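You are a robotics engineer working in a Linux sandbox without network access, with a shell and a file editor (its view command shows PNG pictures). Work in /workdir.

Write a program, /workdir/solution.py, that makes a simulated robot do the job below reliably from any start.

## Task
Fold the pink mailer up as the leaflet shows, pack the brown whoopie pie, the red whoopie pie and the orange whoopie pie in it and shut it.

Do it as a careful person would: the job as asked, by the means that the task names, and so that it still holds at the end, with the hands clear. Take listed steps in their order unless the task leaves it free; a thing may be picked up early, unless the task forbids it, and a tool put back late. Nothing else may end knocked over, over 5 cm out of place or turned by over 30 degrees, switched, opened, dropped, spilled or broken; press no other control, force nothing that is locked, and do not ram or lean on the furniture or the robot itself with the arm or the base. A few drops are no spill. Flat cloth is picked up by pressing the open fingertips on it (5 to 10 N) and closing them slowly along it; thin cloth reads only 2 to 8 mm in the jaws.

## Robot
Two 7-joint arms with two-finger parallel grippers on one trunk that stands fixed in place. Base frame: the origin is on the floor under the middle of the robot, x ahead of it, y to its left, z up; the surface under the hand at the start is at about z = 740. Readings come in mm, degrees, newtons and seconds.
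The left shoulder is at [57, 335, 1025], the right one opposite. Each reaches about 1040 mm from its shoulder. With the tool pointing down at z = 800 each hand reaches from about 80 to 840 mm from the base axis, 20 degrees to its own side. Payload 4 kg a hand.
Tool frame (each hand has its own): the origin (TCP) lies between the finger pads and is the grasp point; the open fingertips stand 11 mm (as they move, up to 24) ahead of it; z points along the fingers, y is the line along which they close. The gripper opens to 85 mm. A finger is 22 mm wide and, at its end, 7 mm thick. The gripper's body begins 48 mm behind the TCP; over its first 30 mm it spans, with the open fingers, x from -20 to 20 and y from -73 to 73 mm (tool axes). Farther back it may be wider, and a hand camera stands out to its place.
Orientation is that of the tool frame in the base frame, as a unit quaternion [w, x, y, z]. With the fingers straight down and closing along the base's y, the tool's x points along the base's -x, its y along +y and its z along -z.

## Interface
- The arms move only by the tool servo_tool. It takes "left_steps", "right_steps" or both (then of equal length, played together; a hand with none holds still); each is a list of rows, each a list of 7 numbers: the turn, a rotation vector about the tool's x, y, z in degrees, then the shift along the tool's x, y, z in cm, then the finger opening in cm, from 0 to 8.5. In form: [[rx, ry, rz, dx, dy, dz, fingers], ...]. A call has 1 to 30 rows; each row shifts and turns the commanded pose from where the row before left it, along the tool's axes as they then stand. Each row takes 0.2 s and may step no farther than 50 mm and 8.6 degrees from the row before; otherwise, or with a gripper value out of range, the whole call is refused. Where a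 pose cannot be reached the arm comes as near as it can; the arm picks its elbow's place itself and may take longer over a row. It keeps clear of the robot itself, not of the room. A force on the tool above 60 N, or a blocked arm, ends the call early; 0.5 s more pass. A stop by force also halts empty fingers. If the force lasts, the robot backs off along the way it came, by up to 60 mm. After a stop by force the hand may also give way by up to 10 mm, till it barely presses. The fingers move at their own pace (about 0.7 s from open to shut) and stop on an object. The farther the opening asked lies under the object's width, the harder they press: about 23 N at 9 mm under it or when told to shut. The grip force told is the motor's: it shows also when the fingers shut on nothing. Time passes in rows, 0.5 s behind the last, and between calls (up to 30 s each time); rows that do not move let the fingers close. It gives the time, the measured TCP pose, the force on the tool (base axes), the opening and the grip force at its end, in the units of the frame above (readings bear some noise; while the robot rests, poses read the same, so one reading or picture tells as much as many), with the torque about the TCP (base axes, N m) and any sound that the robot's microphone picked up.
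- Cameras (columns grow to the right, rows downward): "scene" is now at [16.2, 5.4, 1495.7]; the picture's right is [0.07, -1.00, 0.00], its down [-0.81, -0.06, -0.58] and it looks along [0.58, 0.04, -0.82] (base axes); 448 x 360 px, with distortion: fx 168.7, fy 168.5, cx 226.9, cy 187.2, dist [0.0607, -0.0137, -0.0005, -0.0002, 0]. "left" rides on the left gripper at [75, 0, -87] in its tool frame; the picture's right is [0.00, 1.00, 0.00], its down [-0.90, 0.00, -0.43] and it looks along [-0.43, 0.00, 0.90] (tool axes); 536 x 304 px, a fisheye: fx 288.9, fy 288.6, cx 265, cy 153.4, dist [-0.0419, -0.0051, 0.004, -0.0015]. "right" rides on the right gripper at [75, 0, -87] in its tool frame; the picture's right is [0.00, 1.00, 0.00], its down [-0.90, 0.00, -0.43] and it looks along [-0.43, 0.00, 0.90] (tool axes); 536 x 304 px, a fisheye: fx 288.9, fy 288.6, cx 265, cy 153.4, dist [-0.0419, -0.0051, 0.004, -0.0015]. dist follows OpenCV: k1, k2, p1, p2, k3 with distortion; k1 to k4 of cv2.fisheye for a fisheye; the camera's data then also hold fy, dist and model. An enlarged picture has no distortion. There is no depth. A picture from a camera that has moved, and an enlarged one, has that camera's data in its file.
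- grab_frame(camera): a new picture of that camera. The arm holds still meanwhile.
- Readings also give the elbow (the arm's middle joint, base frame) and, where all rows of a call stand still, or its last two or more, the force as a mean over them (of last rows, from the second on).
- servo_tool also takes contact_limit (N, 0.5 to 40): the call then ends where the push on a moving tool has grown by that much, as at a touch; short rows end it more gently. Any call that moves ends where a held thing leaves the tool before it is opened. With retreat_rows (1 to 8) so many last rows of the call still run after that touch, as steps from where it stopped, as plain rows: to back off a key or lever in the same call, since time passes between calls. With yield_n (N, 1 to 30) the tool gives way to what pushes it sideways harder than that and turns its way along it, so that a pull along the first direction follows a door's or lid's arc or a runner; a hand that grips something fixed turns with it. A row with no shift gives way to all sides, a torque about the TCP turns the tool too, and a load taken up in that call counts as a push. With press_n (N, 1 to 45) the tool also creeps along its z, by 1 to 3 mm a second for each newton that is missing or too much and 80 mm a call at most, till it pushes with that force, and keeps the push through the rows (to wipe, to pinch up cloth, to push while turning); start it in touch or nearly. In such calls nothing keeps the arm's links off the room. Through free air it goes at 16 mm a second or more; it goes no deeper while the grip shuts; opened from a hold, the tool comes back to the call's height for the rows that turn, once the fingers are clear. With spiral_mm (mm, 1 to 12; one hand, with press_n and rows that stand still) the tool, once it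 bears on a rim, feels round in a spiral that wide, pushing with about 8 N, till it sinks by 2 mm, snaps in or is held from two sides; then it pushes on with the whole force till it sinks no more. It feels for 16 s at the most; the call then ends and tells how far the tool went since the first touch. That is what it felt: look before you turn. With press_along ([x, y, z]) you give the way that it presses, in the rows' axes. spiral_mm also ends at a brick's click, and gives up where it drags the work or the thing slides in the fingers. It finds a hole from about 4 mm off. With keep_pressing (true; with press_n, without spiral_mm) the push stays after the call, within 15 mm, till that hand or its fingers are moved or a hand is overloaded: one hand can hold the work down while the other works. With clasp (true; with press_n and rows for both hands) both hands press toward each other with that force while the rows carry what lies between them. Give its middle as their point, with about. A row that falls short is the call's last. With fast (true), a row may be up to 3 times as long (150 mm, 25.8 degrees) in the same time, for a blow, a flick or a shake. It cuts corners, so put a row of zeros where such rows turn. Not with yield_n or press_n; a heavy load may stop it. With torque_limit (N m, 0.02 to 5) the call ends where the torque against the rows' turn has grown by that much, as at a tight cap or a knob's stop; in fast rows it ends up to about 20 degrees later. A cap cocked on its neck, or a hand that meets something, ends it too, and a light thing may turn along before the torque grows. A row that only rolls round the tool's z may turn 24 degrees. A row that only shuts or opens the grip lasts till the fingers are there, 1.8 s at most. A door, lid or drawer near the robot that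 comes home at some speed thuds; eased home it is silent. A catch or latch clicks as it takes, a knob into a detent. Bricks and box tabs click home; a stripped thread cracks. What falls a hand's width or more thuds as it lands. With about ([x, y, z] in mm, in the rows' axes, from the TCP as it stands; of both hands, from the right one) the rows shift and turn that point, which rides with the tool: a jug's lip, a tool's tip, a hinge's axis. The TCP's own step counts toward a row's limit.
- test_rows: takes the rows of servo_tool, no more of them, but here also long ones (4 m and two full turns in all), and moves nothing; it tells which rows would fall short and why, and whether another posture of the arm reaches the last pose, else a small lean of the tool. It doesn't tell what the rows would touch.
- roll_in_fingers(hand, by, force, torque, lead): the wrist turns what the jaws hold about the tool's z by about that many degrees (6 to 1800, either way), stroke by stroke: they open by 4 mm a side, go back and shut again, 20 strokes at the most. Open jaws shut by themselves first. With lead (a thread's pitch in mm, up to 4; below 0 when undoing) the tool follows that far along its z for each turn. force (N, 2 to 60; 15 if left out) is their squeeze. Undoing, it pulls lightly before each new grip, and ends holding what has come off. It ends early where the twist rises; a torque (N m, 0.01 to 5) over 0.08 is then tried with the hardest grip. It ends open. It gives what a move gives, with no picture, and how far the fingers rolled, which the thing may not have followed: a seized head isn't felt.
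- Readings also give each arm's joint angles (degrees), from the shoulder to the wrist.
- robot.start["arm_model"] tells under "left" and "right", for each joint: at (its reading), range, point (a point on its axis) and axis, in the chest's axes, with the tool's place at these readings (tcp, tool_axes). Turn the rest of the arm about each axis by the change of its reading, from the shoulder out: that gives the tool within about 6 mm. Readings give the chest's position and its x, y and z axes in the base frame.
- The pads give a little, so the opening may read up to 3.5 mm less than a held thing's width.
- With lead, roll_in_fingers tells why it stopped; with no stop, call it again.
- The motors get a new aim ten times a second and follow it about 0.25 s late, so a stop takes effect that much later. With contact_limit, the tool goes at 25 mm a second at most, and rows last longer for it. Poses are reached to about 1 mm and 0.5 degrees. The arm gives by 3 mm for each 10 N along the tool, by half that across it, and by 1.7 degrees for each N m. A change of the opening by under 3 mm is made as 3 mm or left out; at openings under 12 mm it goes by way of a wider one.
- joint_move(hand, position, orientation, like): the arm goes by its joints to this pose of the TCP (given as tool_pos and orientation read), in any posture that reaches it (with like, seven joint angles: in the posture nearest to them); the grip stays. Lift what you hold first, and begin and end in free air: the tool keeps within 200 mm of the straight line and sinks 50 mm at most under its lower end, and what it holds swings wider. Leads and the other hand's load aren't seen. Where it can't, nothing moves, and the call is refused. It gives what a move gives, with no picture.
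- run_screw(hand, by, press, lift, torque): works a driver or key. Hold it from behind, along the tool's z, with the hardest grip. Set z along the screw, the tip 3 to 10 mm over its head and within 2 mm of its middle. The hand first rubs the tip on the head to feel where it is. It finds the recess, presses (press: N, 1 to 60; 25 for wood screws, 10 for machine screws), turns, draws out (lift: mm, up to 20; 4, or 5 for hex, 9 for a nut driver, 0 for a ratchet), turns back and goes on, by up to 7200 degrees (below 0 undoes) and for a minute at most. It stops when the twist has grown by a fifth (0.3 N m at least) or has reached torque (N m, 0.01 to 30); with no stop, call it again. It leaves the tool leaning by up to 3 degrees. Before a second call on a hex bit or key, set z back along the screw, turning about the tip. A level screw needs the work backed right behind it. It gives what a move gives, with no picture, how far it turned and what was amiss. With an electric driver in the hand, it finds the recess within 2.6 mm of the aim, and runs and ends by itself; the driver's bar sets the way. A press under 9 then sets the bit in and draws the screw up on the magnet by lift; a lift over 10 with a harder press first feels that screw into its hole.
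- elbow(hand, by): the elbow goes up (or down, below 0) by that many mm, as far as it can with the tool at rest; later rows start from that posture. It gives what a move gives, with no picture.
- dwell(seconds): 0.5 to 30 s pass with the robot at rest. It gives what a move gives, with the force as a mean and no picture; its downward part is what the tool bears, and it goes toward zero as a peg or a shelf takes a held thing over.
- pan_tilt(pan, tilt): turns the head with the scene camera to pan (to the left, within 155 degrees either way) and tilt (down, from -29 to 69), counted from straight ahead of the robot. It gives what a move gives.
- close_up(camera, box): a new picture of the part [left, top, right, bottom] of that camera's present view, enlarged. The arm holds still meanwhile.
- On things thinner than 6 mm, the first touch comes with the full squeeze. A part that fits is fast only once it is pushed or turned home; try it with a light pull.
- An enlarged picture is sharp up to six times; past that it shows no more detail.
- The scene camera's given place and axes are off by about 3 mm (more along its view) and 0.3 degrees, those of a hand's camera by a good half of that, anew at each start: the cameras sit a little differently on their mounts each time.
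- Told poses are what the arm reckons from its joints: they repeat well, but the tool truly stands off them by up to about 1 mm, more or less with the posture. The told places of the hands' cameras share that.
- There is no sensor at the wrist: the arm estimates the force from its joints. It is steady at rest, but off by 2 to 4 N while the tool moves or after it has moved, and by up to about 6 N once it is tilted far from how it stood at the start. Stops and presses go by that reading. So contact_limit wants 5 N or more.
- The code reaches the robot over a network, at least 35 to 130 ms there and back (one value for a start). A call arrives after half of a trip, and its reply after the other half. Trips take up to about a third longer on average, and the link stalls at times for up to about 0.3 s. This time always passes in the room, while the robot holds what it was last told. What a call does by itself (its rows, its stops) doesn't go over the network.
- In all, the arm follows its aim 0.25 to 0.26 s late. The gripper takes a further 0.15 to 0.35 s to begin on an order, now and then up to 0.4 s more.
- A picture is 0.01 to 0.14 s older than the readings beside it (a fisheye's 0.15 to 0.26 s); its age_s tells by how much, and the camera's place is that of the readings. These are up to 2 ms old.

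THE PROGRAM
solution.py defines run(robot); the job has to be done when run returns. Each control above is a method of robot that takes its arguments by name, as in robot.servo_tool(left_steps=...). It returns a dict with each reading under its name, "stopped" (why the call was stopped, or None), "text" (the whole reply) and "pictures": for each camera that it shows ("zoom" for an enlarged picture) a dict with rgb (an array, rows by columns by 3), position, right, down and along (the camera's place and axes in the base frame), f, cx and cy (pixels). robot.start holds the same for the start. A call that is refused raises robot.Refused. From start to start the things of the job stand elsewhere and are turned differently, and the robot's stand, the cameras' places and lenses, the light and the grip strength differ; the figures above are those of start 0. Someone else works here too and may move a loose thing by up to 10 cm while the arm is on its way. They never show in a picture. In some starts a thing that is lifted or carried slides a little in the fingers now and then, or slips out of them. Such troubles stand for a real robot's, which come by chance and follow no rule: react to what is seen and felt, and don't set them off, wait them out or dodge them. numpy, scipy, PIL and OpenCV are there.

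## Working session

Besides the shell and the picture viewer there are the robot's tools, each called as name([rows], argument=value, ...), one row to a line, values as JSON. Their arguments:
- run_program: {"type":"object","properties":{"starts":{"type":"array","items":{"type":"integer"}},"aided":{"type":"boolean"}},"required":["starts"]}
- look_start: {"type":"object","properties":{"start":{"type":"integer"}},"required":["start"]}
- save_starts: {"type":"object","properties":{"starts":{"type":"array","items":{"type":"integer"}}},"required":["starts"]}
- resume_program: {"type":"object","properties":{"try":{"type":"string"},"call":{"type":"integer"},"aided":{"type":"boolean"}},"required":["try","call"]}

Start 0 reads:
t: 0.0
left_tool_pos: [481.2, 252.7, 1013.3]
left_orientation: [0.0, 0.0, 1.0, 0.001]
left_contact_force: [0.0, 0.0, 0.0]
left_wrist_torque: [0.0, 0.0, 0.0]
left_width: 85.2
left_grip_force: 0.0
left_joint angles: [-28.0, 29.2, -59.7, 89.4, 25.7, 76.3, 145.2]
left_elbow: [232.8, 432.0, 1395.0]
right_tool_pos: [419.5, -188.5, 1076.3]
right_orientation: [0.0, 0.0, 1.0, 0.001]
right_contact_force: [0.0, 0.0, 0.0]
right_wrist_torque: [0.0, 0.0, 0.0]
right_width: 85.2
right_grip_force: 0.1
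right_joint angles: [-16.4, 16.1, -49.9, 88.1, 12.4, 81.5, 145.8]
right_elbow: [166.0, -368.9, 1430.0]
chest position: [0.1, -0.0, 1024.7]
chest axes: [[1.0, 0.0004, 0.0], [-0.0004, 1.0, 0.0], [0.0, 0.0, 1.0]]
head pan, tilt: [4.3, 54.7]
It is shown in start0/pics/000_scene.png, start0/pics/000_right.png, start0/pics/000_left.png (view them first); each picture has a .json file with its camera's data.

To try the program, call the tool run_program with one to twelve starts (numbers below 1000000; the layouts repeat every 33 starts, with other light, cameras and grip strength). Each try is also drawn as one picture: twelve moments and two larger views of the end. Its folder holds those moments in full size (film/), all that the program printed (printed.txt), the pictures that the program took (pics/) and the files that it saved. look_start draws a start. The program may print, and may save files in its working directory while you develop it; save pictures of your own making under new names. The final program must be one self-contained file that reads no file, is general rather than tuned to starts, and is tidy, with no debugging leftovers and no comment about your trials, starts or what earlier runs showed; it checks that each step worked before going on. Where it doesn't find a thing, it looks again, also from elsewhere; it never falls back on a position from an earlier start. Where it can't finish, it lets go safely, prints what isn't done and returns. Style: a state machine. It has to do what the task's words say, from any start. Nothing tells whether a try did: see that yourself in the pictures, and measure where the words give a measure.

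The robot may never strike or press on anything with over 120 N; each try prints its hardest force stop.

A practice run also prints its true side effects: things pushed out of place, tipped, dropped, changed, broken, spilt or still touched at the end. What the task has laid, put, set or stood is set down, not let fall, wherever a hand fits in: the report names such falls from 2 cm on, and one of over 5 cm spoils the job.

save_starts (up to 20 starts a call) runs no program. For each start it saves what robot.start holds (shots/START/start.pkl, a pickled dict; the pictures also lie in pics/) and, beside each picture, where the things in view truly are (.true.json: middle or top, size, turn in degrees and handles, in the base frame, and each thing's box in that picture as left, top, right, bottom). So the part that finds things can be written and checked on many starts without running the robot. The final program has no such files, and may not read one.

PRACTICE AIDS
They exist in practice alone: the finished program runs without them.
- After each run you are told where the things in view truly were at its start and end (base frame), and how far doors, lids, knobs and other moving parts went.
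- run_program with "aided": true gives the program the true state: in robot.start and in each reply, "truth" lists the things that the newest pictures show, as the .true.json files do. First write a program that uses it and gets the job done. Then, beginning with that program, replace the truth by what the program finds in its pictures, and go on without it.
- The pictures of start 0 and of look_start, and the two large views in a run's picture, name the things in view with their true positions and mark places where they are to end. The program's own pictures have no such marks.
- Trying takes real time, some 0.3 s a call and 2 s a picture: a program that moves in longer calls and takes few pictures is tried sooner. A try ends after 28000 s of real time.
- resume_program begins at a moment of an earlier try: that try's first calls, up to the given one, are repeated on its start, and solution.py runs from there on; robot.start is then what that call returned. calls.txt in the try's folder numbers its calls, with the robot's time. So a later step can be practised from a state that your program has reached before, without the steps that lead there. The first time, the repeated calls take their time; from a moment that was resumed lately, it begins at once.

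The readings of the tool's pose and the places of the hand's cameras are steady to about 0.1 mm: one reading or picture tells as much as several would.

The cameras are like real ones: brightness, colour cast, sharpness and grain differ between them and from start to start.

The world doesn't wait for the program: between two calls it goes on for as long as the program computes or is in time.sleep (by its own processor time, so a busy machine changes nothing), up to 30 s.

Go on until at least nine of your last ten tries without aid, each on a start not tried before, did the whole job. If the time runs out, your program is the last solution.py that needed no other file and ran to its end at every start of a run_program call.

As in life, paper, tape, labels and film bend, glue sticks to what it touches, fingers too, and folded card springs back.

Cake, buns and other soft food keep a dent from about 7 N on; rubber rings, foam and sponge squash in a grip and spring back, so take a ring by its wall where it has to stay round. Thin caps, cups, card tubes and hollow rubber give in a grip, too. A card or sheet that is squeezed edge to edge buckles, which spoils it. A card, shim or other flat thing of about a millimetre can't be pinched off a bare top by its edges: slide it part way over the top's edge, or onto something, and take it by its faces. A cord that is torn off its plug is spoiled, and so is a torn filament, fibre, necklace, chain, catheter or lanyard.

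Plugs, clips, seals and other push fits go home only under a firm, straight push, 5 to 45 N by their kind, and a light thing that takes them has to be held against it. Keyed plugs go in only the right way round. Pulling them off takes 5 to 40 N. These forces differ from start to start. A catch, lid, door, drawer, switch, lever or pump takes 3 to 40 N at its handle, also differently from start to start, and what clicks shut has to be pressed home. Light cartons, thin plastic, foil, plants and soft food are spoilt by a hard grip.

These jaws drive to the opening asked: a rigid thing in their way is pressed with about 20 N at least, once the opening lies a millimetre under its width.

```bash
cd /workdir; ls -laR . | head -50; cat start0/pics/*.json; nproc; free -g; python3 -c "import sys; print(sys.version)"; pip list 2>/dev/null
```

```text
.:
total 16
drwxr-xr-x  4 agent agent 4096 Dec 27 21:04 .
drwxr-xr-x 22 root  root  4096 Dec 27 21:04 ..
drwxr-xr-x  2 agent agent 4096 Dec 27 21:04 pics
drwxr-xr-x  3 agent agent 4096 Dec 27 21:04 start0

./pics:
total 8
drwxr-xr-x 2 agent agent 4096 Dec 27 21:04 .
drwxr-xr-x 4 agent agent 4096 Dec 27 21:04 ..

./start0:
total 12
drwxr-xr-x 3 agent agent 4096 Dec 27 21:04 .
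drwxr-xr-x 4 agent agent 4096 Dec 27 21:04 ..
drwxr-xr-x 2 agent agent 4096 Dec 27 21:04 pics

./start0/pics:
total 796
drwxr-xr-x 2 agent agent   4096 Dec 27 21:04 .
drwxr-xr-x 3 agent agent   4096 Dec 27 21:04 ..
-rw-r--r-- 1 agent agent    270 Jan  1  1970 000_left.json
-rw-r--r-- 1 agent agent 268793 Jan  1  1970 000_left.png
-rw-r--r-- 1 agent agent    272 Jan  1  1970 000_right.json
-rw-r--r-- 1 agent agent 256603 Jan  1  1970 000_right.png
-rw-r--r-- 1 agent agent    273 Jan  1  1970 000_scene.json
-rw-r--r-- 1 agent agent 262207 Jan  1  1970 000_scene.png
{"position": [405.6, 253.2, 1100.6], "right": [-0.0006, 1.0, 0.0007], "down": [0.9025, 0.0003, 0.4307], "along": [0.4307, 0.0009, -0.9025], "f": 288.9, "cx": 265.0, "cy": 153.4, "fy": 288.6, "dist": [-0.0419, -0.0051, 0.004, -0.0015], "model": "fisheye", "age_s": 0.221}{"position": [344.6, -188.6, 1162.4], "right": [-0.0002, 1.0, 0.0006], "down": [0.9023, -0.0001, 0.4313], "along": [0.4313, 0.0006, -0.9023], "f": 288.9, "cx": 265.0, "cy": 153.4, "fy": 288.6, "dist": [-0.0419, -0.0051, 0.004, -0.0015], "model": "fisheye", "age_s": 0.184}{"position": [16.2, 5.4, 1495.7], "right": [0.0746, -0.9972, 0.0], "down": [-0.8143, -0.0609, -0.5773], "along": [0.5757, 0.0431, -0.8165], "f": 168.7, "cx": 226.9, "cy": 187.2, "fy": 168.5, "dist": [0.0607, -0.0137, -0.0005, -0.0002, 0], "model": "radial", "age_s": 0.017}2
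               total        used        free      shared  buff/cache   available
Mem:               3           0           3           0           0           3
Swap:              0           0           0
3.13.15 (main, Aug  5 2026, 12:25:43) [GCC 15.3.0]
```

View /workdir/start0/pics/000_scene.png

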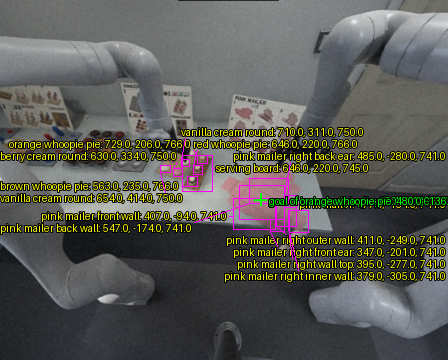

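View /workdir/start0/pics/000_right.png

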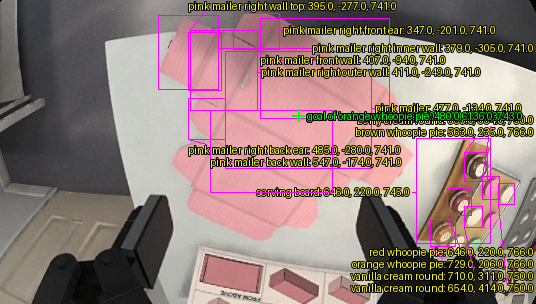

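View /workdir/start0/pics/000_left.png

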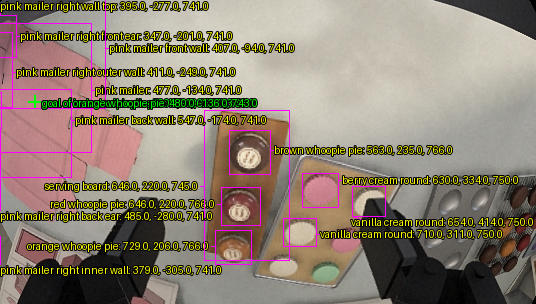

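save_starts(starts=[0,1,2,3,4,5,6,7,8,9,10,11,12,13,14,15,16,17,18,19])

```text
shots/0: start.pkl, pics/000_scene.true.json, pics/000_right.true.json, pics/000_left.true.json
shots/1: start.pkl, pics/000_scene.true.json, pics/000_right.true.json, pics/000_left.true.json
shots/2: start.pkl, pics/000_scene.true.json, pics/000_right.true.json, pics/000_left.true.json
shots/3: start.pkl, pics/000_scene.true.json, pics/000_right.true.json, pics/000_left.true.json
shots/4: start.pkl, pics/000_scene.true.json, pics/000_right.true.json, pics/000_left.true.json
shots/5: start.pkl, pics/000_scene.true.json, pics/000_right.true.json, pics/000_left.true.json
shots/6: start.pkl, pics/000_scene.true.json, pics/000_right.true.json, pics/000_left.true.json
shots/7: start.pkl, pics/000_scene.true.json, pics/000_right.true.json, pics/000_left.true.json
shots/8: start.pkl, pics/000_scene.true.json, pics/000_right.true.json, pics/000_left.true.json
shots/9: start.pkl, pics/000_scene.true.json, pics/000_right.true.json, pics/000_left.true.json
shots/10: start.pkl, pics/000_scene.true.json, pics/000_right.true.json, pics/000_left.true.json
shots/11: start.pkl, pics/000_scene.true.json, pics/000_right.true.json, pics/000_left.true.json
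shots/12: start.pkl, pics/000_scene.true.json, pics/000_right.true.json, pics/000_left.true.json
shots/13: start.pkl, pics/000_scene.true.json, pics/000_right.true.json, pics/000_left.true.json
shots/14: start.pkl, pics/000_scene.true.json, pics/000_right.true.json, pics/000_left.true.json
shots/15: start.pkl, pics/000_scene.true.json, pics/000_right.true.json, pics/000_left.true.json
shots/16: start.pkl, pics/000_scene.true.json, pics/000_right.true.json, pics/000_left.true.json
shots/17: start.pkl, pics/000_scene.true.json, pics/000_right.true.json, pics/000_left.true.json
shots/18: start.pkl, pics/000_scene.true.json, pics/000_right.true.json, pics/000_left.true.json
shots/19: start.pkl, pics/000_scene.true.json, pics/000_right.true.json, pics/000_left.true.json
```

look_start(start=1)

```text
t: 0.0
left_tool_pos: [468.2, 276.2, 1034.3]
left_orientation: [0.002, 0.0, 1.0, -0.001]
left_contact_force: [0.0, 0.0, 0.0]
left_wrist_torque: [0.0, 0.0, 0.0]
left_width: 85.3
left_grip_force: 0.1
left_joint angles: [-34.6, 26.8, -63.7, 89.7, 24.4, 78.6, 148.6]
left_elbow: [207.0, 442.0, 1403.0]
right_tool_pos: [507.8, -193.4, 1004.8]
right_orientation: [0.0, 0.0, 1.0, 0.0]
right_contact_force: [0.0, 0.0, 0.0]
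right_wrist_torque: [0.0, 0.0, 0.0]
right_width: 85.3
right_grip_force: 0.1
right_joint angles: [-13.6, 32.1, -50.7, 82.9, 25.0, 76.8, 141.5]
right_elbow: [271.9, -389.1, 1384.0]
chest position: [0.0, 0.1, 1024.8]
chest axes: [[1.0, 0.0, 0.0], [0.0, 1.0, 0.0], [0.0, 0.0, 1.0]]
head pan, tilt: [-7.7, 51.3]
pictures: runs/002_start1/pics/000_scene.png, runs/002_start1/pics/000_right.png, runs/002_start1/pics/000_left.png
```

```bash
cd /workdir; ls shots/0 shots/0/pics pics runs runs/*; python3 - <<'E'
import json,pickle
for c in ['scene','right','left']:
    d=json.load(open(f'shots/0/pics/000_{c}.true.json'))
    print(c, type(d))
    if isinstance(d,dict):
        for k,v in d.items():
            if isinstance(v,list):
                for x in v: print('  ',x)
            else: print(k,v)
    else:
        for x in d: print('  ',x)
s=pickle.load(open('shots/0/start.pkl','rb'))
for k,v in s.items():
    if k!='pictures': print(k,v)
print({k:(v.shape if hasattr(v,'shape') else v) for k,v in s['pictures']['left'].items()})
E
```

```text
pics:

runs:
002_start1

runs/002_start1:
pics

shots/0:
pics
start.pkl

shots/0/pics:
000_left.json
000_left.png
000_left.true.json
000_right.json
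000_right.png
000_right.true.json
000_scene.json
000_scene.png
000_scene.true.json
scene <class 'dict'>
time_s 0.0
   {'name': 'pink mailer', 'centre': [477.0, -134.0, 741.0], 'size': [206.0, 103.0, 3.0], 'yaw': -120.0, 'tilt': 0, 'foot_top_z': [740.0, 743.0], 'box': [239, 185, 284, 219]}
   {'name': 'brown whoopie pie', 'centre': [563.0, 235.0, 766.0], 'size': [53.0, 53.0, 33.0], 'yaw': -23.0, 'tilt': 0, 'foot_top_z': [750.0, 783.0], 'box': [187, 176, 197, 186]}
   {'name': 'pink mailer inside', 'top': [480.0, -136.0, 743.0], 'size': [162.0, 76.0], 'yaw': -120.0}
   {'name': 'red whoopie pie', 'centre': [646.0, 220.0, 766.0], 'size': [53.0, 53.0, 33.0], 'yaw': -10.0, 'tilt': 0, 'foot_top_z': [750.0, 783.0], 'box': [193, 165, 202, 174]}
   {'name': 'orange whoopie pie', 'centre': [729.0, 206.0, 766.0], 'size': [53.0, 53.0, 33.0], 'yaw': 4.0, 'tilt': 0, 'foot_top_z': [750.0, 783.0], 'box': [197, 155, 207, 163]}
   {'name': 'berry cream round', 'centre': [630.0, 334.0, 750.0], 'size': [50.0, 50.0, 13.0], 'yaw': 74.0, 'tilt': 0, 'foot_top_z': [744.0, 757.0], 'box': [173, 168, 182, 176]}
   {'name': 'serving board', 'centre': [646.0, 220.0, 745.0], 'size': [250.0, 90.0, 10.0], 'yaw': -10.0, 'tilt': 0, 'foot_top_z': [740.0, 750.0], 'box': [182, 155, 212, 191]}
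   {'name': 'pink mailer right outer wall', 'centre': [411.0, -249.0, 741.0], 'moves': 'turns', 'axis': [-0.87, 0.5, 0.0], 'pivot': [425.0, -224.0, 741.0], 'now': -0.0, 'shut_open': [90.0, 0.0], 'box': [276, 203, 296, 226]}
   {'name': 'pink mailer right front ear', 'centre': [347.0, -201.0, 741.0], 'handles': [[342.0, -218.0, 741.0]], 'moves': 'turns', 'axis': [-0.87, 0.5, 0.0], 'pivot': [357.0, -181.0, 741.0], 'now': -0.0, 'shut_open': [90.0, 0.0], 'box': [270, 219, 284, 231]}
   {'name': 'pink mailer right wall top', 'centre': [395.0, -277.0, 741.0], 'moves': 'turns', 'axis': [-0.87, 0.5, 0.0], 'pivot': [397.0, -274.0, 741.0], 'now': -0.0, 'shut_open': [90.0, 0.0], 'box': [288, 210, 296, 226]}
   {'name': 'pink mailer front wall', 'centre': [407.0, -94.0, 741.0], 'moves': 'turns', 'axis': [0.5, 0.87, 0.0], 'pivot': [432.0, -109.0, 741.0], 'now': 0.0, 'shut_open': [90.0, 0.0], 'box': [233, 198, 275, 229]}
   {'name': 'vanilla cream round', 'centre': [710.0, 311.0, 750.0], 'size': [50.0, 50.0, 13.0], 'yaw': 74.0, 'tilt': 0, 'foot_top_z': [744.0, 757.0], 'box': [181, 159, 189, 166]}
   {'name': 'pink mailer right back ear', 'centre': [485.0, -280.0, 741.0], 'handles': [[473.0, -293.0, 741.0]], 'moves': 'turns', 'axis': [-0.87, 0.5, 0.0], 'pivot': [498.0, -261.0, 741.0], 'now': 0.0, 'shut_open': [90.0, 0.0], 'box': [284, 195, 296, 207]}
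   {'name': 'vanilla cream round', 'centre': [654.0, 414.0, 750.0], 'size': [50.0, 50.0, 13.0], 'yaw': 74.0, 'tilt': 0, 'foot_top_z': [744.0, 757.0], 'box': [160, 165, 170, 172]}
   {'name': 'pink mailer right inner wall', 'centre': [379.0, -305.0, 741.0], 'handles': [[369.0, -323.0, 741.0]], 'moves': 'turns', 'axis': [-0.87, 0.5, 0.0], 'pivot': [393.0, -280.0, 741.0], 'now': -0.0, 'shut_open': [90.0, 0.0], 'box': [289, 210, 308, 232]}
   {'name': 'pink mailer back wall', 'centre': [547.0, -174.0, 741.0], 'moves': 'turns', 'axis': [-0.5, -0.87, 0.0], 'pivot': [521.0, -160.0, 741.0], 'now': -0.0, 'shut_open': [90.0, 0.0], 'box': [249, 178, 288, 203]}
right <class 'dict'>
time_s 0.0
   {'name': 'pink mailer', 'centre': [477.0, -134.0, 741.0], 'size': [206.0, 103.0, 3.0], 'yaw': -120.0, 'tilt': 0, 'foot_top_z': [740.0, 743.0], 'box': [225, 51, 371, 168]}
   {'name': 'brown whoopie pie', 'centre': [563.0, 235.0, 766.0], 'size': [53.0, 53.0, 33.0], 'yaw': -23.0, 'tilt': 0, 'foot_top_z': [750.0, 783.0], 'box': [464, 152, 487, 181]}
   {'name': 'pink mailer inside', 'top': [480.0, -136.0, 743.0], 'size': [162.0, 76.0], 'yaw': -120.0}
   {'name': 'red whoopie pie', 'centre': [646.0, 220.0, 766.0], 'size': [53.0, 53.0, 33.0], 'yaw': -10.0, 'tilt': 0, 'foot_top_z': [750.0, 783.0], 'box': [447, 188, 471, 215]}
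   {'name': 'orange whoopie pie', 'centre': [729.0, 206.0, 766.0], 'size': [53.0, 53.0, 33.0], 'yaw': 4.0, 'tilt': 0, 'foot_top_z': [750.0, 783.0], 'box': [430, 219, 455, 246]}
   {'name': 'berry cream round', 'centre': [630.0, 334.0, 750.0], 'size': [50.0, 50.0, 13.0], 'yaw': 74.0, 'tilt': 0, 'foot_top_z': [744.0, 757.0], 'box': [482, 176, 499, 199]}
   {'name': 'serving board', 'centre': [646.0, 220.0, 745.0], 'size': [250.0, 90.0, 10.0], 'yaw': -10.0, 'tilt': 0, 'foot_top_z': [740.0, 750.0], 'box': [416, 138, 490, 243]}
   {'name': 'pink mailer right outer wall', 'centre': [411.0, -249.0, 741.0], 'moves': 'turns', 'axis': [-0.87, 0.5, 0.0], 'pivot': [425.0, -224.0, 741.0], 'now': -0.0, 'shut_open': [90.0, 0.0], 'box': [190, 30, 257, 110]}
   {'name': 'pink mailer right front ear', 'centre': [347.0, -201.0, 741.0], 'handles': [[342.0, -218.0, 741.0]], 'moves': 'turns', 'axis': [-0.87, 0.5, 0.0], 'pivot': [357.0, -181.0, 741.0], 'now': -0.0, 'shut_open': [90.0, 0.0], 'box': [233, 13, 279, 49]}
   {'name': 'pink mailer right wall top', 'centre': [395.0, -277.0, 741.0], 'moves': 'turns', 'axis': [-0.87, 0.5, 0.0], 'pivot': [397.0, -274.0, 741.0], 'now': -0.0, 'shut_open': [90.0, 0.0], 'box': [188, 32, 221, 90]}
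   {'name': 'pink mailer front wall', 'centre': [407.0, -94.0, 741.0], 'moves': 'turns', 'axis': [0.5, 0.87, 0.0], 'pivot': [432.0, -109.0, 741.0], 'now': 0.0, 'shut_open': [90.0, 0.0], 'box': [260, 18, 389, 118]}
   {'name': 'vanilla cream round', 'centre': [710.0, 311.0, 750.0], 'size': [50.0, 50.0, 13.0], 'yaw': 74.0, 'tilt': 0, 'foot_top_z': [744.0, 757.0], 'box': [464, 206, 482, 227]}
   {'name': 'pink mailer right back ear', 'centre': [485.0, -280.0, 741.0], 'handles': [[473.0, -293.0, 741.0]], 'moves': 'turns', 'axis': [-0.87, 0.5, 0.0], 'pivot': [498.0, -261.0, 741.0], 'now': 0.0, 'shut_open': [90.0, 0.0], 'box': [188, 98, 225, 139]}
   {'name': 'vanilla cream round', 'centre': [654.0, 414.0, 750.0], 'size': [50.0, 50.0, 13.0], 'yaw': 74.0, 'tilt': 0, 'foot_top_z': [744.0, 757.0], 'box': [498, 183, 514, 204]}
   {'name': 'pink mailer right inner wall', 'centre': [379.0, -305.0, 741.0], 'handles': [[369.0, -323.0, 741.0]], 'moves': 'turns', 'axis': [-0.87, 0.5, 0.0], 'pivot': [393.0, -280.0, 741.0], 'now': -0.0, 'shut_open': [90.0, 0.0], 'box': [158, 15, 218, 89]}
   {'name': 'pink mailer back wall', 'centre': [547.0, -174.0, 741.0], 'moves': 'turns', 'axis': [-0.5, -0.87, 0.0], 'pivot': [521.0, -160.0, 741.0], 'now': -0.0, 'shut_open': [90.0, 0.0], 'box': [210, 110, 332, 192]}
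left <class 'dict'>
time_s 0.0
   {'name': 'pink mailer', 'centre': [477.0, -134.0, 741.0], 'size': [206.0, 103.0, 3.0], 'yaw': -120.0, 'tilt': 0, 'foot_top_z': [740.0, 743.0], 'box': [-6, 23, 91, 152]}
   {'name': 'brown whoopie pie', 'centre': [563.0, 235.0, 766.0], 'size': [53.0, 53.0, 33.0], 'yaw': -23.0, 'tilt': 0, 'foot_top_z': [750.0, 783.0], 'box': [229, 130, 270, 174]}
   {'name': 'pink mailer inside', 'top': [480.0, -136.0, 743.0], 'size': [162.0, 76.0], 'yaw': -120.0}
   {'name': 'red whoopie pie', 'centre': [646.0, 220.0, 766.0], 'size': [53.0, 53.0, 33.0], 'yaw': -10.0, 'tilt': 0, 'foot_top_z': [750.0, 783.0], 'box': [221, 187, 260, 225]}
   {'name': 'orange whoopie pie', 'centre': [729.0, 206.0, 766.0], 'size': [53.0, 53.0, 33.0], 'yaw': 4.0, 'tilt': 0, 'foot_top_z': [750.0, 783.0], 'box': [215, 230, 251, 264]}
   {'name': 'berry cream round', 'centre': [630.0, 334.0, 750.0], 'size': [50.0, 50.0, 13.0], 'yaw': 74.0, 'tilt': 0, 'foot_top_z': [744.0, 757.0], 'box': [302, 173, 338, 207]}
   {'name': 'serving board', 'centre': [646.0, 220.0, 745.0], 'size': [250.0, 90.0, 10.0], 'yaw': -10.0, 'tilt': 0, 'foot_top_z': [740.0, 750.0], 'box': [204, 110, 289, 260]}
   {'name': 'pink mailer right outer wall', 'centre': [411.0, -249.0, 741.0], 'moves': 'turns', 'axis': [-0.87, 0.5, 0.0], 'pivot': [425.0, -224.0, 741.0], 'now': -0.0, 'shut_open': [90.0, 0.0], 'box': [-20, 32, 12, 107]}
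   {'name': 'pink mailer right front ear', 'centre': [347.0, -201.0, 741.0], 'handles': [[342.0, -218.0, 741.0]], 'moves': 'turns', 'axis': [-0.87, 0.5, 0.0], 'pivot': [357.0, -181.0, 741.0], 'now': -0.0, 'shut_open': [90.0, 0.0], 'box': [-9, 15, 16, 57]}
   {'name': 'pink mailer right wall top', 'centre': [395.0, -277.0, 741.0], 'moves': 'turns', 'axis': [-0.87, 0.5, 0.0], 'pivot': [397.0, -274.0, 741.0], 'now': -0.0, 'shut_open': [90.0, 0.0], 'box': [-19, 40, -5, 91]}
   {'name': 'pink mailer front wall', 'centre': [407.0, -94.0, 741.0], 'moves': 'turns', 'axis': [0.5, 0.87, 0.0], 'pivot': [432.0, -109.0, 741.0], 'now': 0.0, 'shut_open': [90.0, 0.0], 'box': [-3, -13, 105, 108]}
   {'name': 'vanilla cream round', 'centre': [710.0, 311.0, 750.0], 'size': [50.0, 50.0, 13.0], 'yaw': 74.0, 'tilt': 0, 'foot_top_z': [744.0, 757.0], 'box': [283, 218, 316, 246]}
   {'name': 'pink mailer right back ear', 'centre': [485.0, -280.0, 741.0], 'handles': [[473.0, -293.0, 741.0]], 'moves': 'turns', 'axis': [-0.87, 0.5, 0.0], 'pivot': [498.0, -261.0, 741.0], 'now': 0.0, 'shut_open': [90.0, 0.0], 'box': [-15, 92, 1, 128]}
   {'name': 'vanilla cream round', 'centre': [654.0, 414.0, 750.0], 'size': [50.0, 50.0, 13.0], 'yaw': 74.0, 'tilt': 0, 'foot_top_z': [744.0, 757.0], 'box': [352, 186, 385, 216]}
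   {'name': 'pink mailer right inner wall', 'centre': [379.0, -305.0, 741.0], 'handles': [[369.0, -323.0, 741.0]], 'moves': 'turns', 'axis': [-0.87, 0.5, 0.0], 'pivot': [393.0, -280.0, 741.0], 'now': -0.0, 'shut_open': [90.0, 0.0], 'box': [-33, 26, -3, 94]}
   {'name': 'pink mailer back wall', 'centre': [547.0, -174.0, 741.0], 'moves': 'turns', 'axis': [-0.5, -0.87, 0.0], 'pivot': [521.0, -160.0, 741.0], 'now': -0.0, 'shut_open': [90.0, 0.0], 'box': [-3, 89, 71, 177]}
stopped None
text t: 0.0
left_tool_pos: [481.2, 252.7, 1013.3]
left_orientation: [0.0, 0.0, 1.0, 0.001]
left_contact_force: [0.0, 0.0, 0.0]
left_wrist_torque: [0.0, 0.0, 0.0]
left_width: 85.2
left_grip_force: 0.0
left_joint angles: [-28.0, 29.2, -59.7, 89.4, 25.7, 76.3, 145.2]
left_elbow: [232.8, 432.0, 1395.0]
right_tool_pos: [419.5, -188.5, 1076.3]
right_orientation: [0.0, 0.0, 1.0, 0.001]
right_contact_force: [0.0, 0.0, 0.0]
right_wrist_torque: [0.0, 0.0, 0.0]
right_width: 85.2
right_grip_force: 0.1
right_joint angles: [-16.4, 16.1, -49.9, 88.1, 12.4, 81.5, 145.8]
right_elbow: [166.0, -368.9, 1430.0]
chest position: [0.1, -0.0, 1024.7]
chest axes: [[1.0, 0.0004, 0.0], [-0.0004, 1.0, 0.0], [0.0, 0.0, 1.0]]
head pan, tilt: [4.3, 54.7]
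t 0.0
left_tool_pos [481.2, 252.7, 1013.3]
left_orientation [0.0, 0.0, 1.0, 0.001]
left_contact_force [0.0, 0.0, 0.0]
left_wrist_torque [0.0, 0.0, 0.0]
left_width 85.2
left_grip_force 0.0
left_joint angles [-28.0, 29.2, -59.7, 89.4, 25.7, 76.3, 145.2]
left_elbow [232.8, 432.0, 1395.0]
right_tool_pos [419.5, -188.5, 1076.3]
right_orientation [0.0, 0.0, 1.0, 0.001]
right_contact_force [0.0, 0.0, 0.0]
right_wrist_torque [0.0, 0.0, 0.0]
right_width 85.2
right_grip_force 0.1
right_joint angles [-16.4, 16.1, -49.9, 88.1, 12.4, 81.5, 145.8]
right_elbow [166.0, -368.9, 1430.0]
chest position [0.1, -0.0, 1024.7]
chest axes [[1.0, 0.0004, 0.0], [-0.0004, 1.0, 0.0], [0.0, 0.0, 1.0]]
head pan, tilt [4.3, 54.7]
arm_model {'left': {'at': [-27.95, 29.19, -59.67, 89.44, 25.74, 76.27, 145.22], 'range': [[-175.0, 175.0], [-126.0, 126.0], [-175.0, 175.0], [2.0, 145.0], [-175.0, 175.0], [-117.0, 117.0], [-175.0, 175.0]], 'point': [[60.0, 330.0, -128.4], [57.5, 334.7, 0.0], [145.1, 388.5, 183.7], [233.0, 431.5, 370.0], [396.7, 311.0, 323.1], [481.1, 252.2, 297.9], [481.1, 252.2, 130.5]], 'axis': [[0.0, 0.0, -1.0], [-0.4687, 0.8833, 0.0], [0.4309, 0.2286, 0.873], [0.4289, 0.7992, -0.421], [0.7981, -0.5536, -0.2377], [0.5701, 0.8216, 0.001], [0.0003, 0.001, -1.0]], 'slides': [False, False, False, False, False, False, False], 'tcp': [481.1, 252.4, -11.6], 'tool_axes': [[-1.0, -0.0004, -0.0003], [-0.0004, 1.0, 0.001], [0.0003, 0.001, -1.0]]}, 'right': {'at': [-16.45, 16.14, -49.92, 88.06, 12.4, 81.52, 145.81], 'range': [[-175.0, 175.0], [-126.0, 126.0], [-175.0, 175.0], [2.0, 145.0], [-175.0, 175.0], [-117.0, 117.0], [-175.0, 175.0]], 'point': [[60.0, -330.0, -128.4], [58.5, -335.2, 0.0], [112.8, -357.8, 202.1], [165.5, -369.1, 405.5], [332.7, -248.0, 376.4], [419.3, -189.0, 360.9], [419.4, -188.7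, 193.4]], 'axis': [[0.0, 0.0, 1.0], [0.2831, 0.9591, 0.0], [-0.2666, 0.0787, -0.9606], [-0.5227, 0.8256, 0.2127], [-0.8183, -0.5558, 0.1463], [-0.5618, 0.8273, 0.0003], [-0.0008, -0.0009, 1.0]], 'slides': [False, False, False, False, False, False, False], 'tcp': [419.5, -188.6, 51.4], 'tool_axes': [[-1.0, 0.0001, -0.0008], [0.0001, 1.0, 0.0009], [0.0008, 0.0009, -1.0]]}}
{'position': (3,), 'right': (3,), 'down': (3,), 'along': (3,), 'f': 288.9, 'cx': 265.0, 'cy': 153.4, 'fy': 288.6, 'dist': (4,), 'model': 'fisheye', 'age_s': 0.221, 'rgb': (304, 536, 3)}
```

save_starts(starts=[20,21,22,23,24,25,26,27,28,29,30,31,32])

```text
shots/20: start.pkl, pics/000_scene.true.json, pics/000_right.true.json, pics/000_left.true.json
shots/21: start.pkl, pics/000_scene.true.json, pics/000_right.true.json, pics/000_left.true.json
shots/22: start.pkl, pics/000_scene.true.json, pics/000_right.true.json, pics/000_left.true.json
shots/23: start.pkl, pics/000_scene.true.json, pics/000_right.true.json, pics/000_left.true.json
shots/24: start.pkl, pics/000_scene.true.json, pics/000_right.true.json, pics/000_left.true.json
shots/25: start.pkl, pics/000_scene.true.json, pics/000_right.true.json, pics/000_left.true.json
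shots/26: start.pkl, pics/000_scene.true.json, pics/000_right.true.json, pics/000_left.true.json
shots/27: start.pkl, pics/000_scene.true.json, pics/000_right.true.json, pics/000_left.true.json
shots/28: start.pkl, pics/000_scene.true.json, pics/000_right.true.json, pics/000_left.true.json
shots/29: start.pkl, pics/000_scene.true.json, pics/000_right.true.json, pics/000_left.true.json
shots/30: start.pkl, pics/000_scene.true.json, pics/000_right.true.json, pics/000_left.true.json
shots/31: start.pkl, pics/000_scene.true.json, pics/000_right.true.json, pics/000_left.true.json
shots/32: start.pkl, pics/000_scene.true.json, pics/000_right.true.json, pics/000_left.true.json
```

```bash
cd /workdir; mkdir -p dev view; python3 - <<'E'
import json,pickle,numpy as np,cv2
from PIL import Image
for s in range(33):
    st=pickle.load(open(f'shots/{s}/start.pkl','rb'))
    things={}
    for c in ['scene','right','left']:
        d=json.load(open(f'shots/{s}/pics/000_{c}.true.json'))
        for k,v in d.items():
            if isinstance(v,list):
                for x in v: things[x['name']]=x
    m=things['pink mailer']
    b=things.get('serving board',{})
    print(s,m['centre'],m['size'],m['yaw'],'board',b.get('centre'),b.get('yaw'),[ (n[:3],things[n]['centre'][:2]) for n in things if 'whoopie' in n], things['red whoopie pie']['size'])
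    print('     ',[n for n in things if 'whoopie' not in n and 'mailer' not in n])
for k in range(3):
    ims=[]
    for s in range(k*12,min(33,k*12+12)):
        st=pickle.load(open(f'shots/{s}/start.pkl','rb'))
        im=st['pictures']['scene']['rgb'].copy()
        cv2.putText(im,str(s),(5,20),0,0.7,(255,255,0),2)
        ims.append(im)
    while len(ims)<12: ims.append(np.zeros_like(ims[0]))
    Image.fromarray(np.vstack([np.hstack(ims[i*4:i*4+4]) for i in range(3)])).save(f'view/scenes{k}.png')
E
```

```text
0 [477.0, -134.0, 741.0] [206.0, 103.0, 3.0] -120.0 board [646.0, 220.0, 745.0] -10.0 [('bro', [563.0, 235.0]), ('red', [646.0, 220.0]), ('ora', [729.0, 206.0])] [53.0, 53.0, 33.0]
      ['berry cream round', 'serving board', 'vanilla cream round']
1 [478.0, -78.0, 741.0] [206.0, 103.0, 3.0] -103.0 board None None [('bro', [677.0, 277.0]), ('red', [685.0, 194.0]), ('ora', [693.0, 110.0])] [53.0, 53.0, 33.0]
      []
2 [618.0, -220.0, 742.0] [206.0, 103.0, 3.0] -162.0 board [534.0, 85.0, 745.0] -110.0 [('bro', [562.0, 164.0]), ('red', [534.0, 85.0]), ('ora', [505.0, 6.0])] [53.0, 53.0, 33.0]
      ['serving board', 'berry cream round']
3 [462.0, -62.0, 741.0] [206.0, 103.0, 3.0] -93.0 board [704.0, 221.0, 745.0] 95.0 [('bro', [711.0, 137.0]), ('red', [704.0, 221.0]), ('ora', [698.0, 305.0])] [53.0, 53.0, 33.0]
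      ['serving board']
4 [575.0, -121.0, 742.0] [206.0, 103.0, 3.0] -96.0 board [572.0, 188.0, 745.0] -26.0 [('bro', [496.0, 225.0]), ('red', [572.0, 188.0]), ('ora', [647.0, 151.0])] [53.0, 53.0, 33.0]
      ['serving board']
5 [632.0, -125.0, 742.0] [206.0, 103.0, 3.0] 175.0 board [622.0, 145.0, 745.0] -118.0 [('bro', [662.0, 218.0]), ('red', [622.0, 145.0]), ('ora', [581.0, 71.0])] [53.0, 53.0, 33.0]
      ['serving board', 'berry cream round']
6 [507.0, -260.0, 742.0] [206.0, 103.0, 3.0] 113.0 board [663.0, 111.0, 745.0] -116.0 [('bro', [700.0, 186.0]), ('red', [663.0, 111.0]), ('ora', [626.0, 35.0])] [53.0, 53.0, 33.0]
      ['serving board']
7 [498.0, -91.0, 742.0] [206.0, 103.0, 3.0] -53.0 board [509.0, 168.0, 747.0] 21.0 [('bro', [430.0, 139.0]), ('red', [509.0, 168.0]), ('ora', [587.0, 198.0])] [53.0, 53.0, 33.0]
      ['serving board']
8 [595.0, -217.0, 741.0] [206.0, 103.0, 3.0] -58.0 board [626.0, 165.0, 745.0] 3.0 [('bro', [543.0, 159.0]), ('red', [626.0, 165.0]), ('ora', [710.0, 170.0])] [53.0, 53.0, 33.0]
      ['serving board', 'berry cream round']
9 [566.0, -262.0, 742.0] [206.0, 103.0, 3.0] -91.0 board [634.0, 192.0, 745.0] 148.0 [('bro', [705.0, 147.0]), ('red', [634.0, 192.0]), ('ora', [563.0, 237.0])] [53.0, 53.0, 33.0]
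      ['serving board']
10 [545.0, -296.0, 742.0] [206.0, 103.0, 3.0] 141.0 board [561.0, 73.0, 745.0] 19.0 [('bro', [482.0, 45.0]), ('red', [561.0, 73.0]), ('ora', [641.0, 100.0])] [53.0, 53.0, 33.0]
      ['serving board']
11 [519.0, -106.0, 742.0] [206.0, 103.0, 3.0] -113.0 board None None [('bro', [571.0, 154.0]), ('red', [642.0, 198.0]), ('ora', [713.0, 243.0])] [53.0, 53.0, 33.0]
      []
12 [478.0, -151.0, 742.0] [206.0, 103.0, 3.0] -124.0 board [628.0, 178.0, 745.0] 26.0 [('bro', [553.0, 142.0]), ('red', [628.0, 178.0]), ('ora', [704.0, 214.0])] [53.0, 53.0, 33.0]
      ['serving board']
13 [645.0, -242.0, 741.0] [206.0, 103.0, 3.0] -81.0 board None None [('bro', [899.0, 136.0]), ('red', [819.0, 160.0]), ('ora', [739.0, 185.0])] [53.0, 53.0, 33.0]
      []
14 [502.0, -130.0, 741.0] [206.0, 103.0, 3.0] -60.0 board None None [('bro', [595.0, 153.0]), ('red', [678.0, 140.0]), ('ora', [761.0, 127.0])] [53.0, 53.0, 33.0]
      []
15 [647.0, -191.0, 742.0] [206.0, 103.0, 3.0] 163.0 board [651.0, 181.0, 745.0] 137.0 [('bro', [713.0, 123.0]), ('red', [651.0, 181.0]), ('ora', [590.0, 238.0])] [53.0, 53.0, 33.0]
      ['serving board', 'berry cream round']
16 [519.0, -119.0, 742.0] [206.0, 103.0, 3.0] 57.0 board [605.0, 255.0, 745.0] 17.0 [('bro', [525.0, 230.0]), ('red', [605.0, 255.0]), ('ora', [686.0, 280.0])] [53.0, 53.0, 33.0]
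      ['serving board']
17 [457.0, -144.0, 741.0] [206.0, 103.0, 3.0] -88.0 board [599.0, 150.0, 745.0] 135.0 [('bro', [658.0, 90.0]), ('red', [599.0, 150.0]), ('ora', [540.0, 209.0])] [53.0, 53.0, 33.0]
      ['berry cream round', 'serving board', 'vanilla cream round']
18 [574.0, -105.0, 742.0] [206.0, 103.0, 3.0] -84.0 board None None [('bro', [844.0, 196.0]), ('red', [760.0, 190.0]), ('ora', [677.0, 184.0])] [53.0, 53.0, 33.0]
      []
19 [475.0, -177.0, 741.0] [206.0, 103.0, 3.0] -83.0 board [620.0, 104.0, 745.0] -24.0 [('bro', [543.0, 138.0]), ('red', [620.0, 104.0]), ('ora', [696.0, 70.0])] [53.0, 53.0, 33.0]
      ['serving board']
20 [580.0, -266.0, 741.0] [206.0, 103.0, 3.0] -87.0 board None None [('bro', [760.0, -9.0]), ('red', [707.0, 57.0]), ('ora', [655.0, 123.0])] [53.0, 53.0, 33.0]
      ['berry cream round']
21 [610.0, -155.0, 741.0] [206.0, 103.0, 3.0] -87.0 board [777.0, 224.0, 745.0] -12.0 [('bro', [695.0, 242.0]), ('red', [777.0, 224.0]), ('ora', [859.0, 206.0])] [53.0, 53.0, 33.0]
      ['serving board']
22 [565.0, -207.0, 741.0] [206.0, 103.0, 3.0] -125.0 board [645.0, 213.0, 745.0] -160.0 [('bro', [724.0, 241.0]), ('red', [645.0, 213.0]), ('ora', [566.0, 185.0])] [53.0, 53.0, 33.0]
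      ['serving board']
23 [491.0, -157.0, 742.0] [206.0, 103.0, 3.0] -114.0 board None None [('bro', [683.0, 269.0]), ('red', [670.0, 186.0]), ('ora', [658.0, 103.0])] [53.0, 53.0, 33.0]
      []
24 [544.0, -195.0, 741.0] [206.0, 103.0, 3.0] -117.0 board [581.0, 203.0, 745.0] -156.0 [('bro', [658.0, 238.0]), ('red', [581.0, 203.0]), ('ora', [504.0, 169.0])] [53.0, 53.0, 33.0]
      ['serving board', 'berry cream round']
25 [624.0, -106.0, 742.0] [206.0, 103.0, 3.0] -115.0 board [596.0, 146.0, 747.0] -6.0 [('bro', [512.0, 154.0]), ('red', [595.0, 146.0]), ('ora', [679.0, 139.0])] [53.0, 53.0, 33.0]
      ['serving board', 'berry cream round']
26 [581.0, -233.0, 741.0] [206.0, 103.0, 3.0] -58.0 board [652.0, 180.0, 745.0] 61.0 [('bro', [611.0, 106.0]), ('red', [652.0, 180.0]), ('ora', [693.0, 253.0])] [53.0, 53.0, 33.0]
      ['serving board']
27 [616.0, -223.0, 742.0] [206.0, 103.0, 3.0] 17.0 board [644.0, 162.0, 745.0] 143.0 [('bro', [711.0, 111.0]), ('red', [644.0, 162.0]), ('ora', [577.0, 213.0])] [53.0, 53.0, 33.0]
      ['serving board']
28 [617.0, -139.0, 741.0] [206.0, 103.0, 3.0] -121.0 board [728.0, 219.0, 745.0] 107.0 [('bro', [752.0, 138.0]), ('red', [728.0, 219.0]), ('ora', [704.0, 299.0])] [53.0, 53.0, 33.0]
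      ['serving board']
29 [541.0, -234.0, 741.0] [206.0, 103.0, 3.0] -107.0 board [671.0, 96.0, 745.0] 172.0 [('bro', [755.0, 84.0]), ('red', [671.0, 96.0]), ('ora', [588.0, 108.0])] [53.0, 53.0, 33.0]
      ['serving board', 'berry cream round']
30 [625.0, -188.0, 742.0] [206.0, 103.0, 3.0] 142.0 board [657.0, 121.0, 745.0] -25.0 [('bro', [581.0, 157.0]), ('red', [657.0, 121.0]), ('ora', [733.0, 85.0])] [53.0, 53.0, 33.0]
      ['serving board', 'berry cream round']
31 [577.0, -107.0, 742.0] [206.0, 103.0, 3.0] 109.0 board [556.0, 225.0, 745.0] -168.0 [('bro', [638.0, 242.0]), ('red', [556.0, 225.0]), ('ora', [473.0, 208.0])] [53.0, 53.0, 33.0]
      ['serving board', 'berry cream round', 'vanilla cream round', 'small lined tray']
32 [422.0, -79.0, 742.0] [206.0, 103.0, 3.0] -88.0 board None None [('bro', [748.0, 186.0]), ('red', [682.0, 135.0]), ('ora', [615.0, 84.0])] [53.0, 53.0, 33.0]
      []
```

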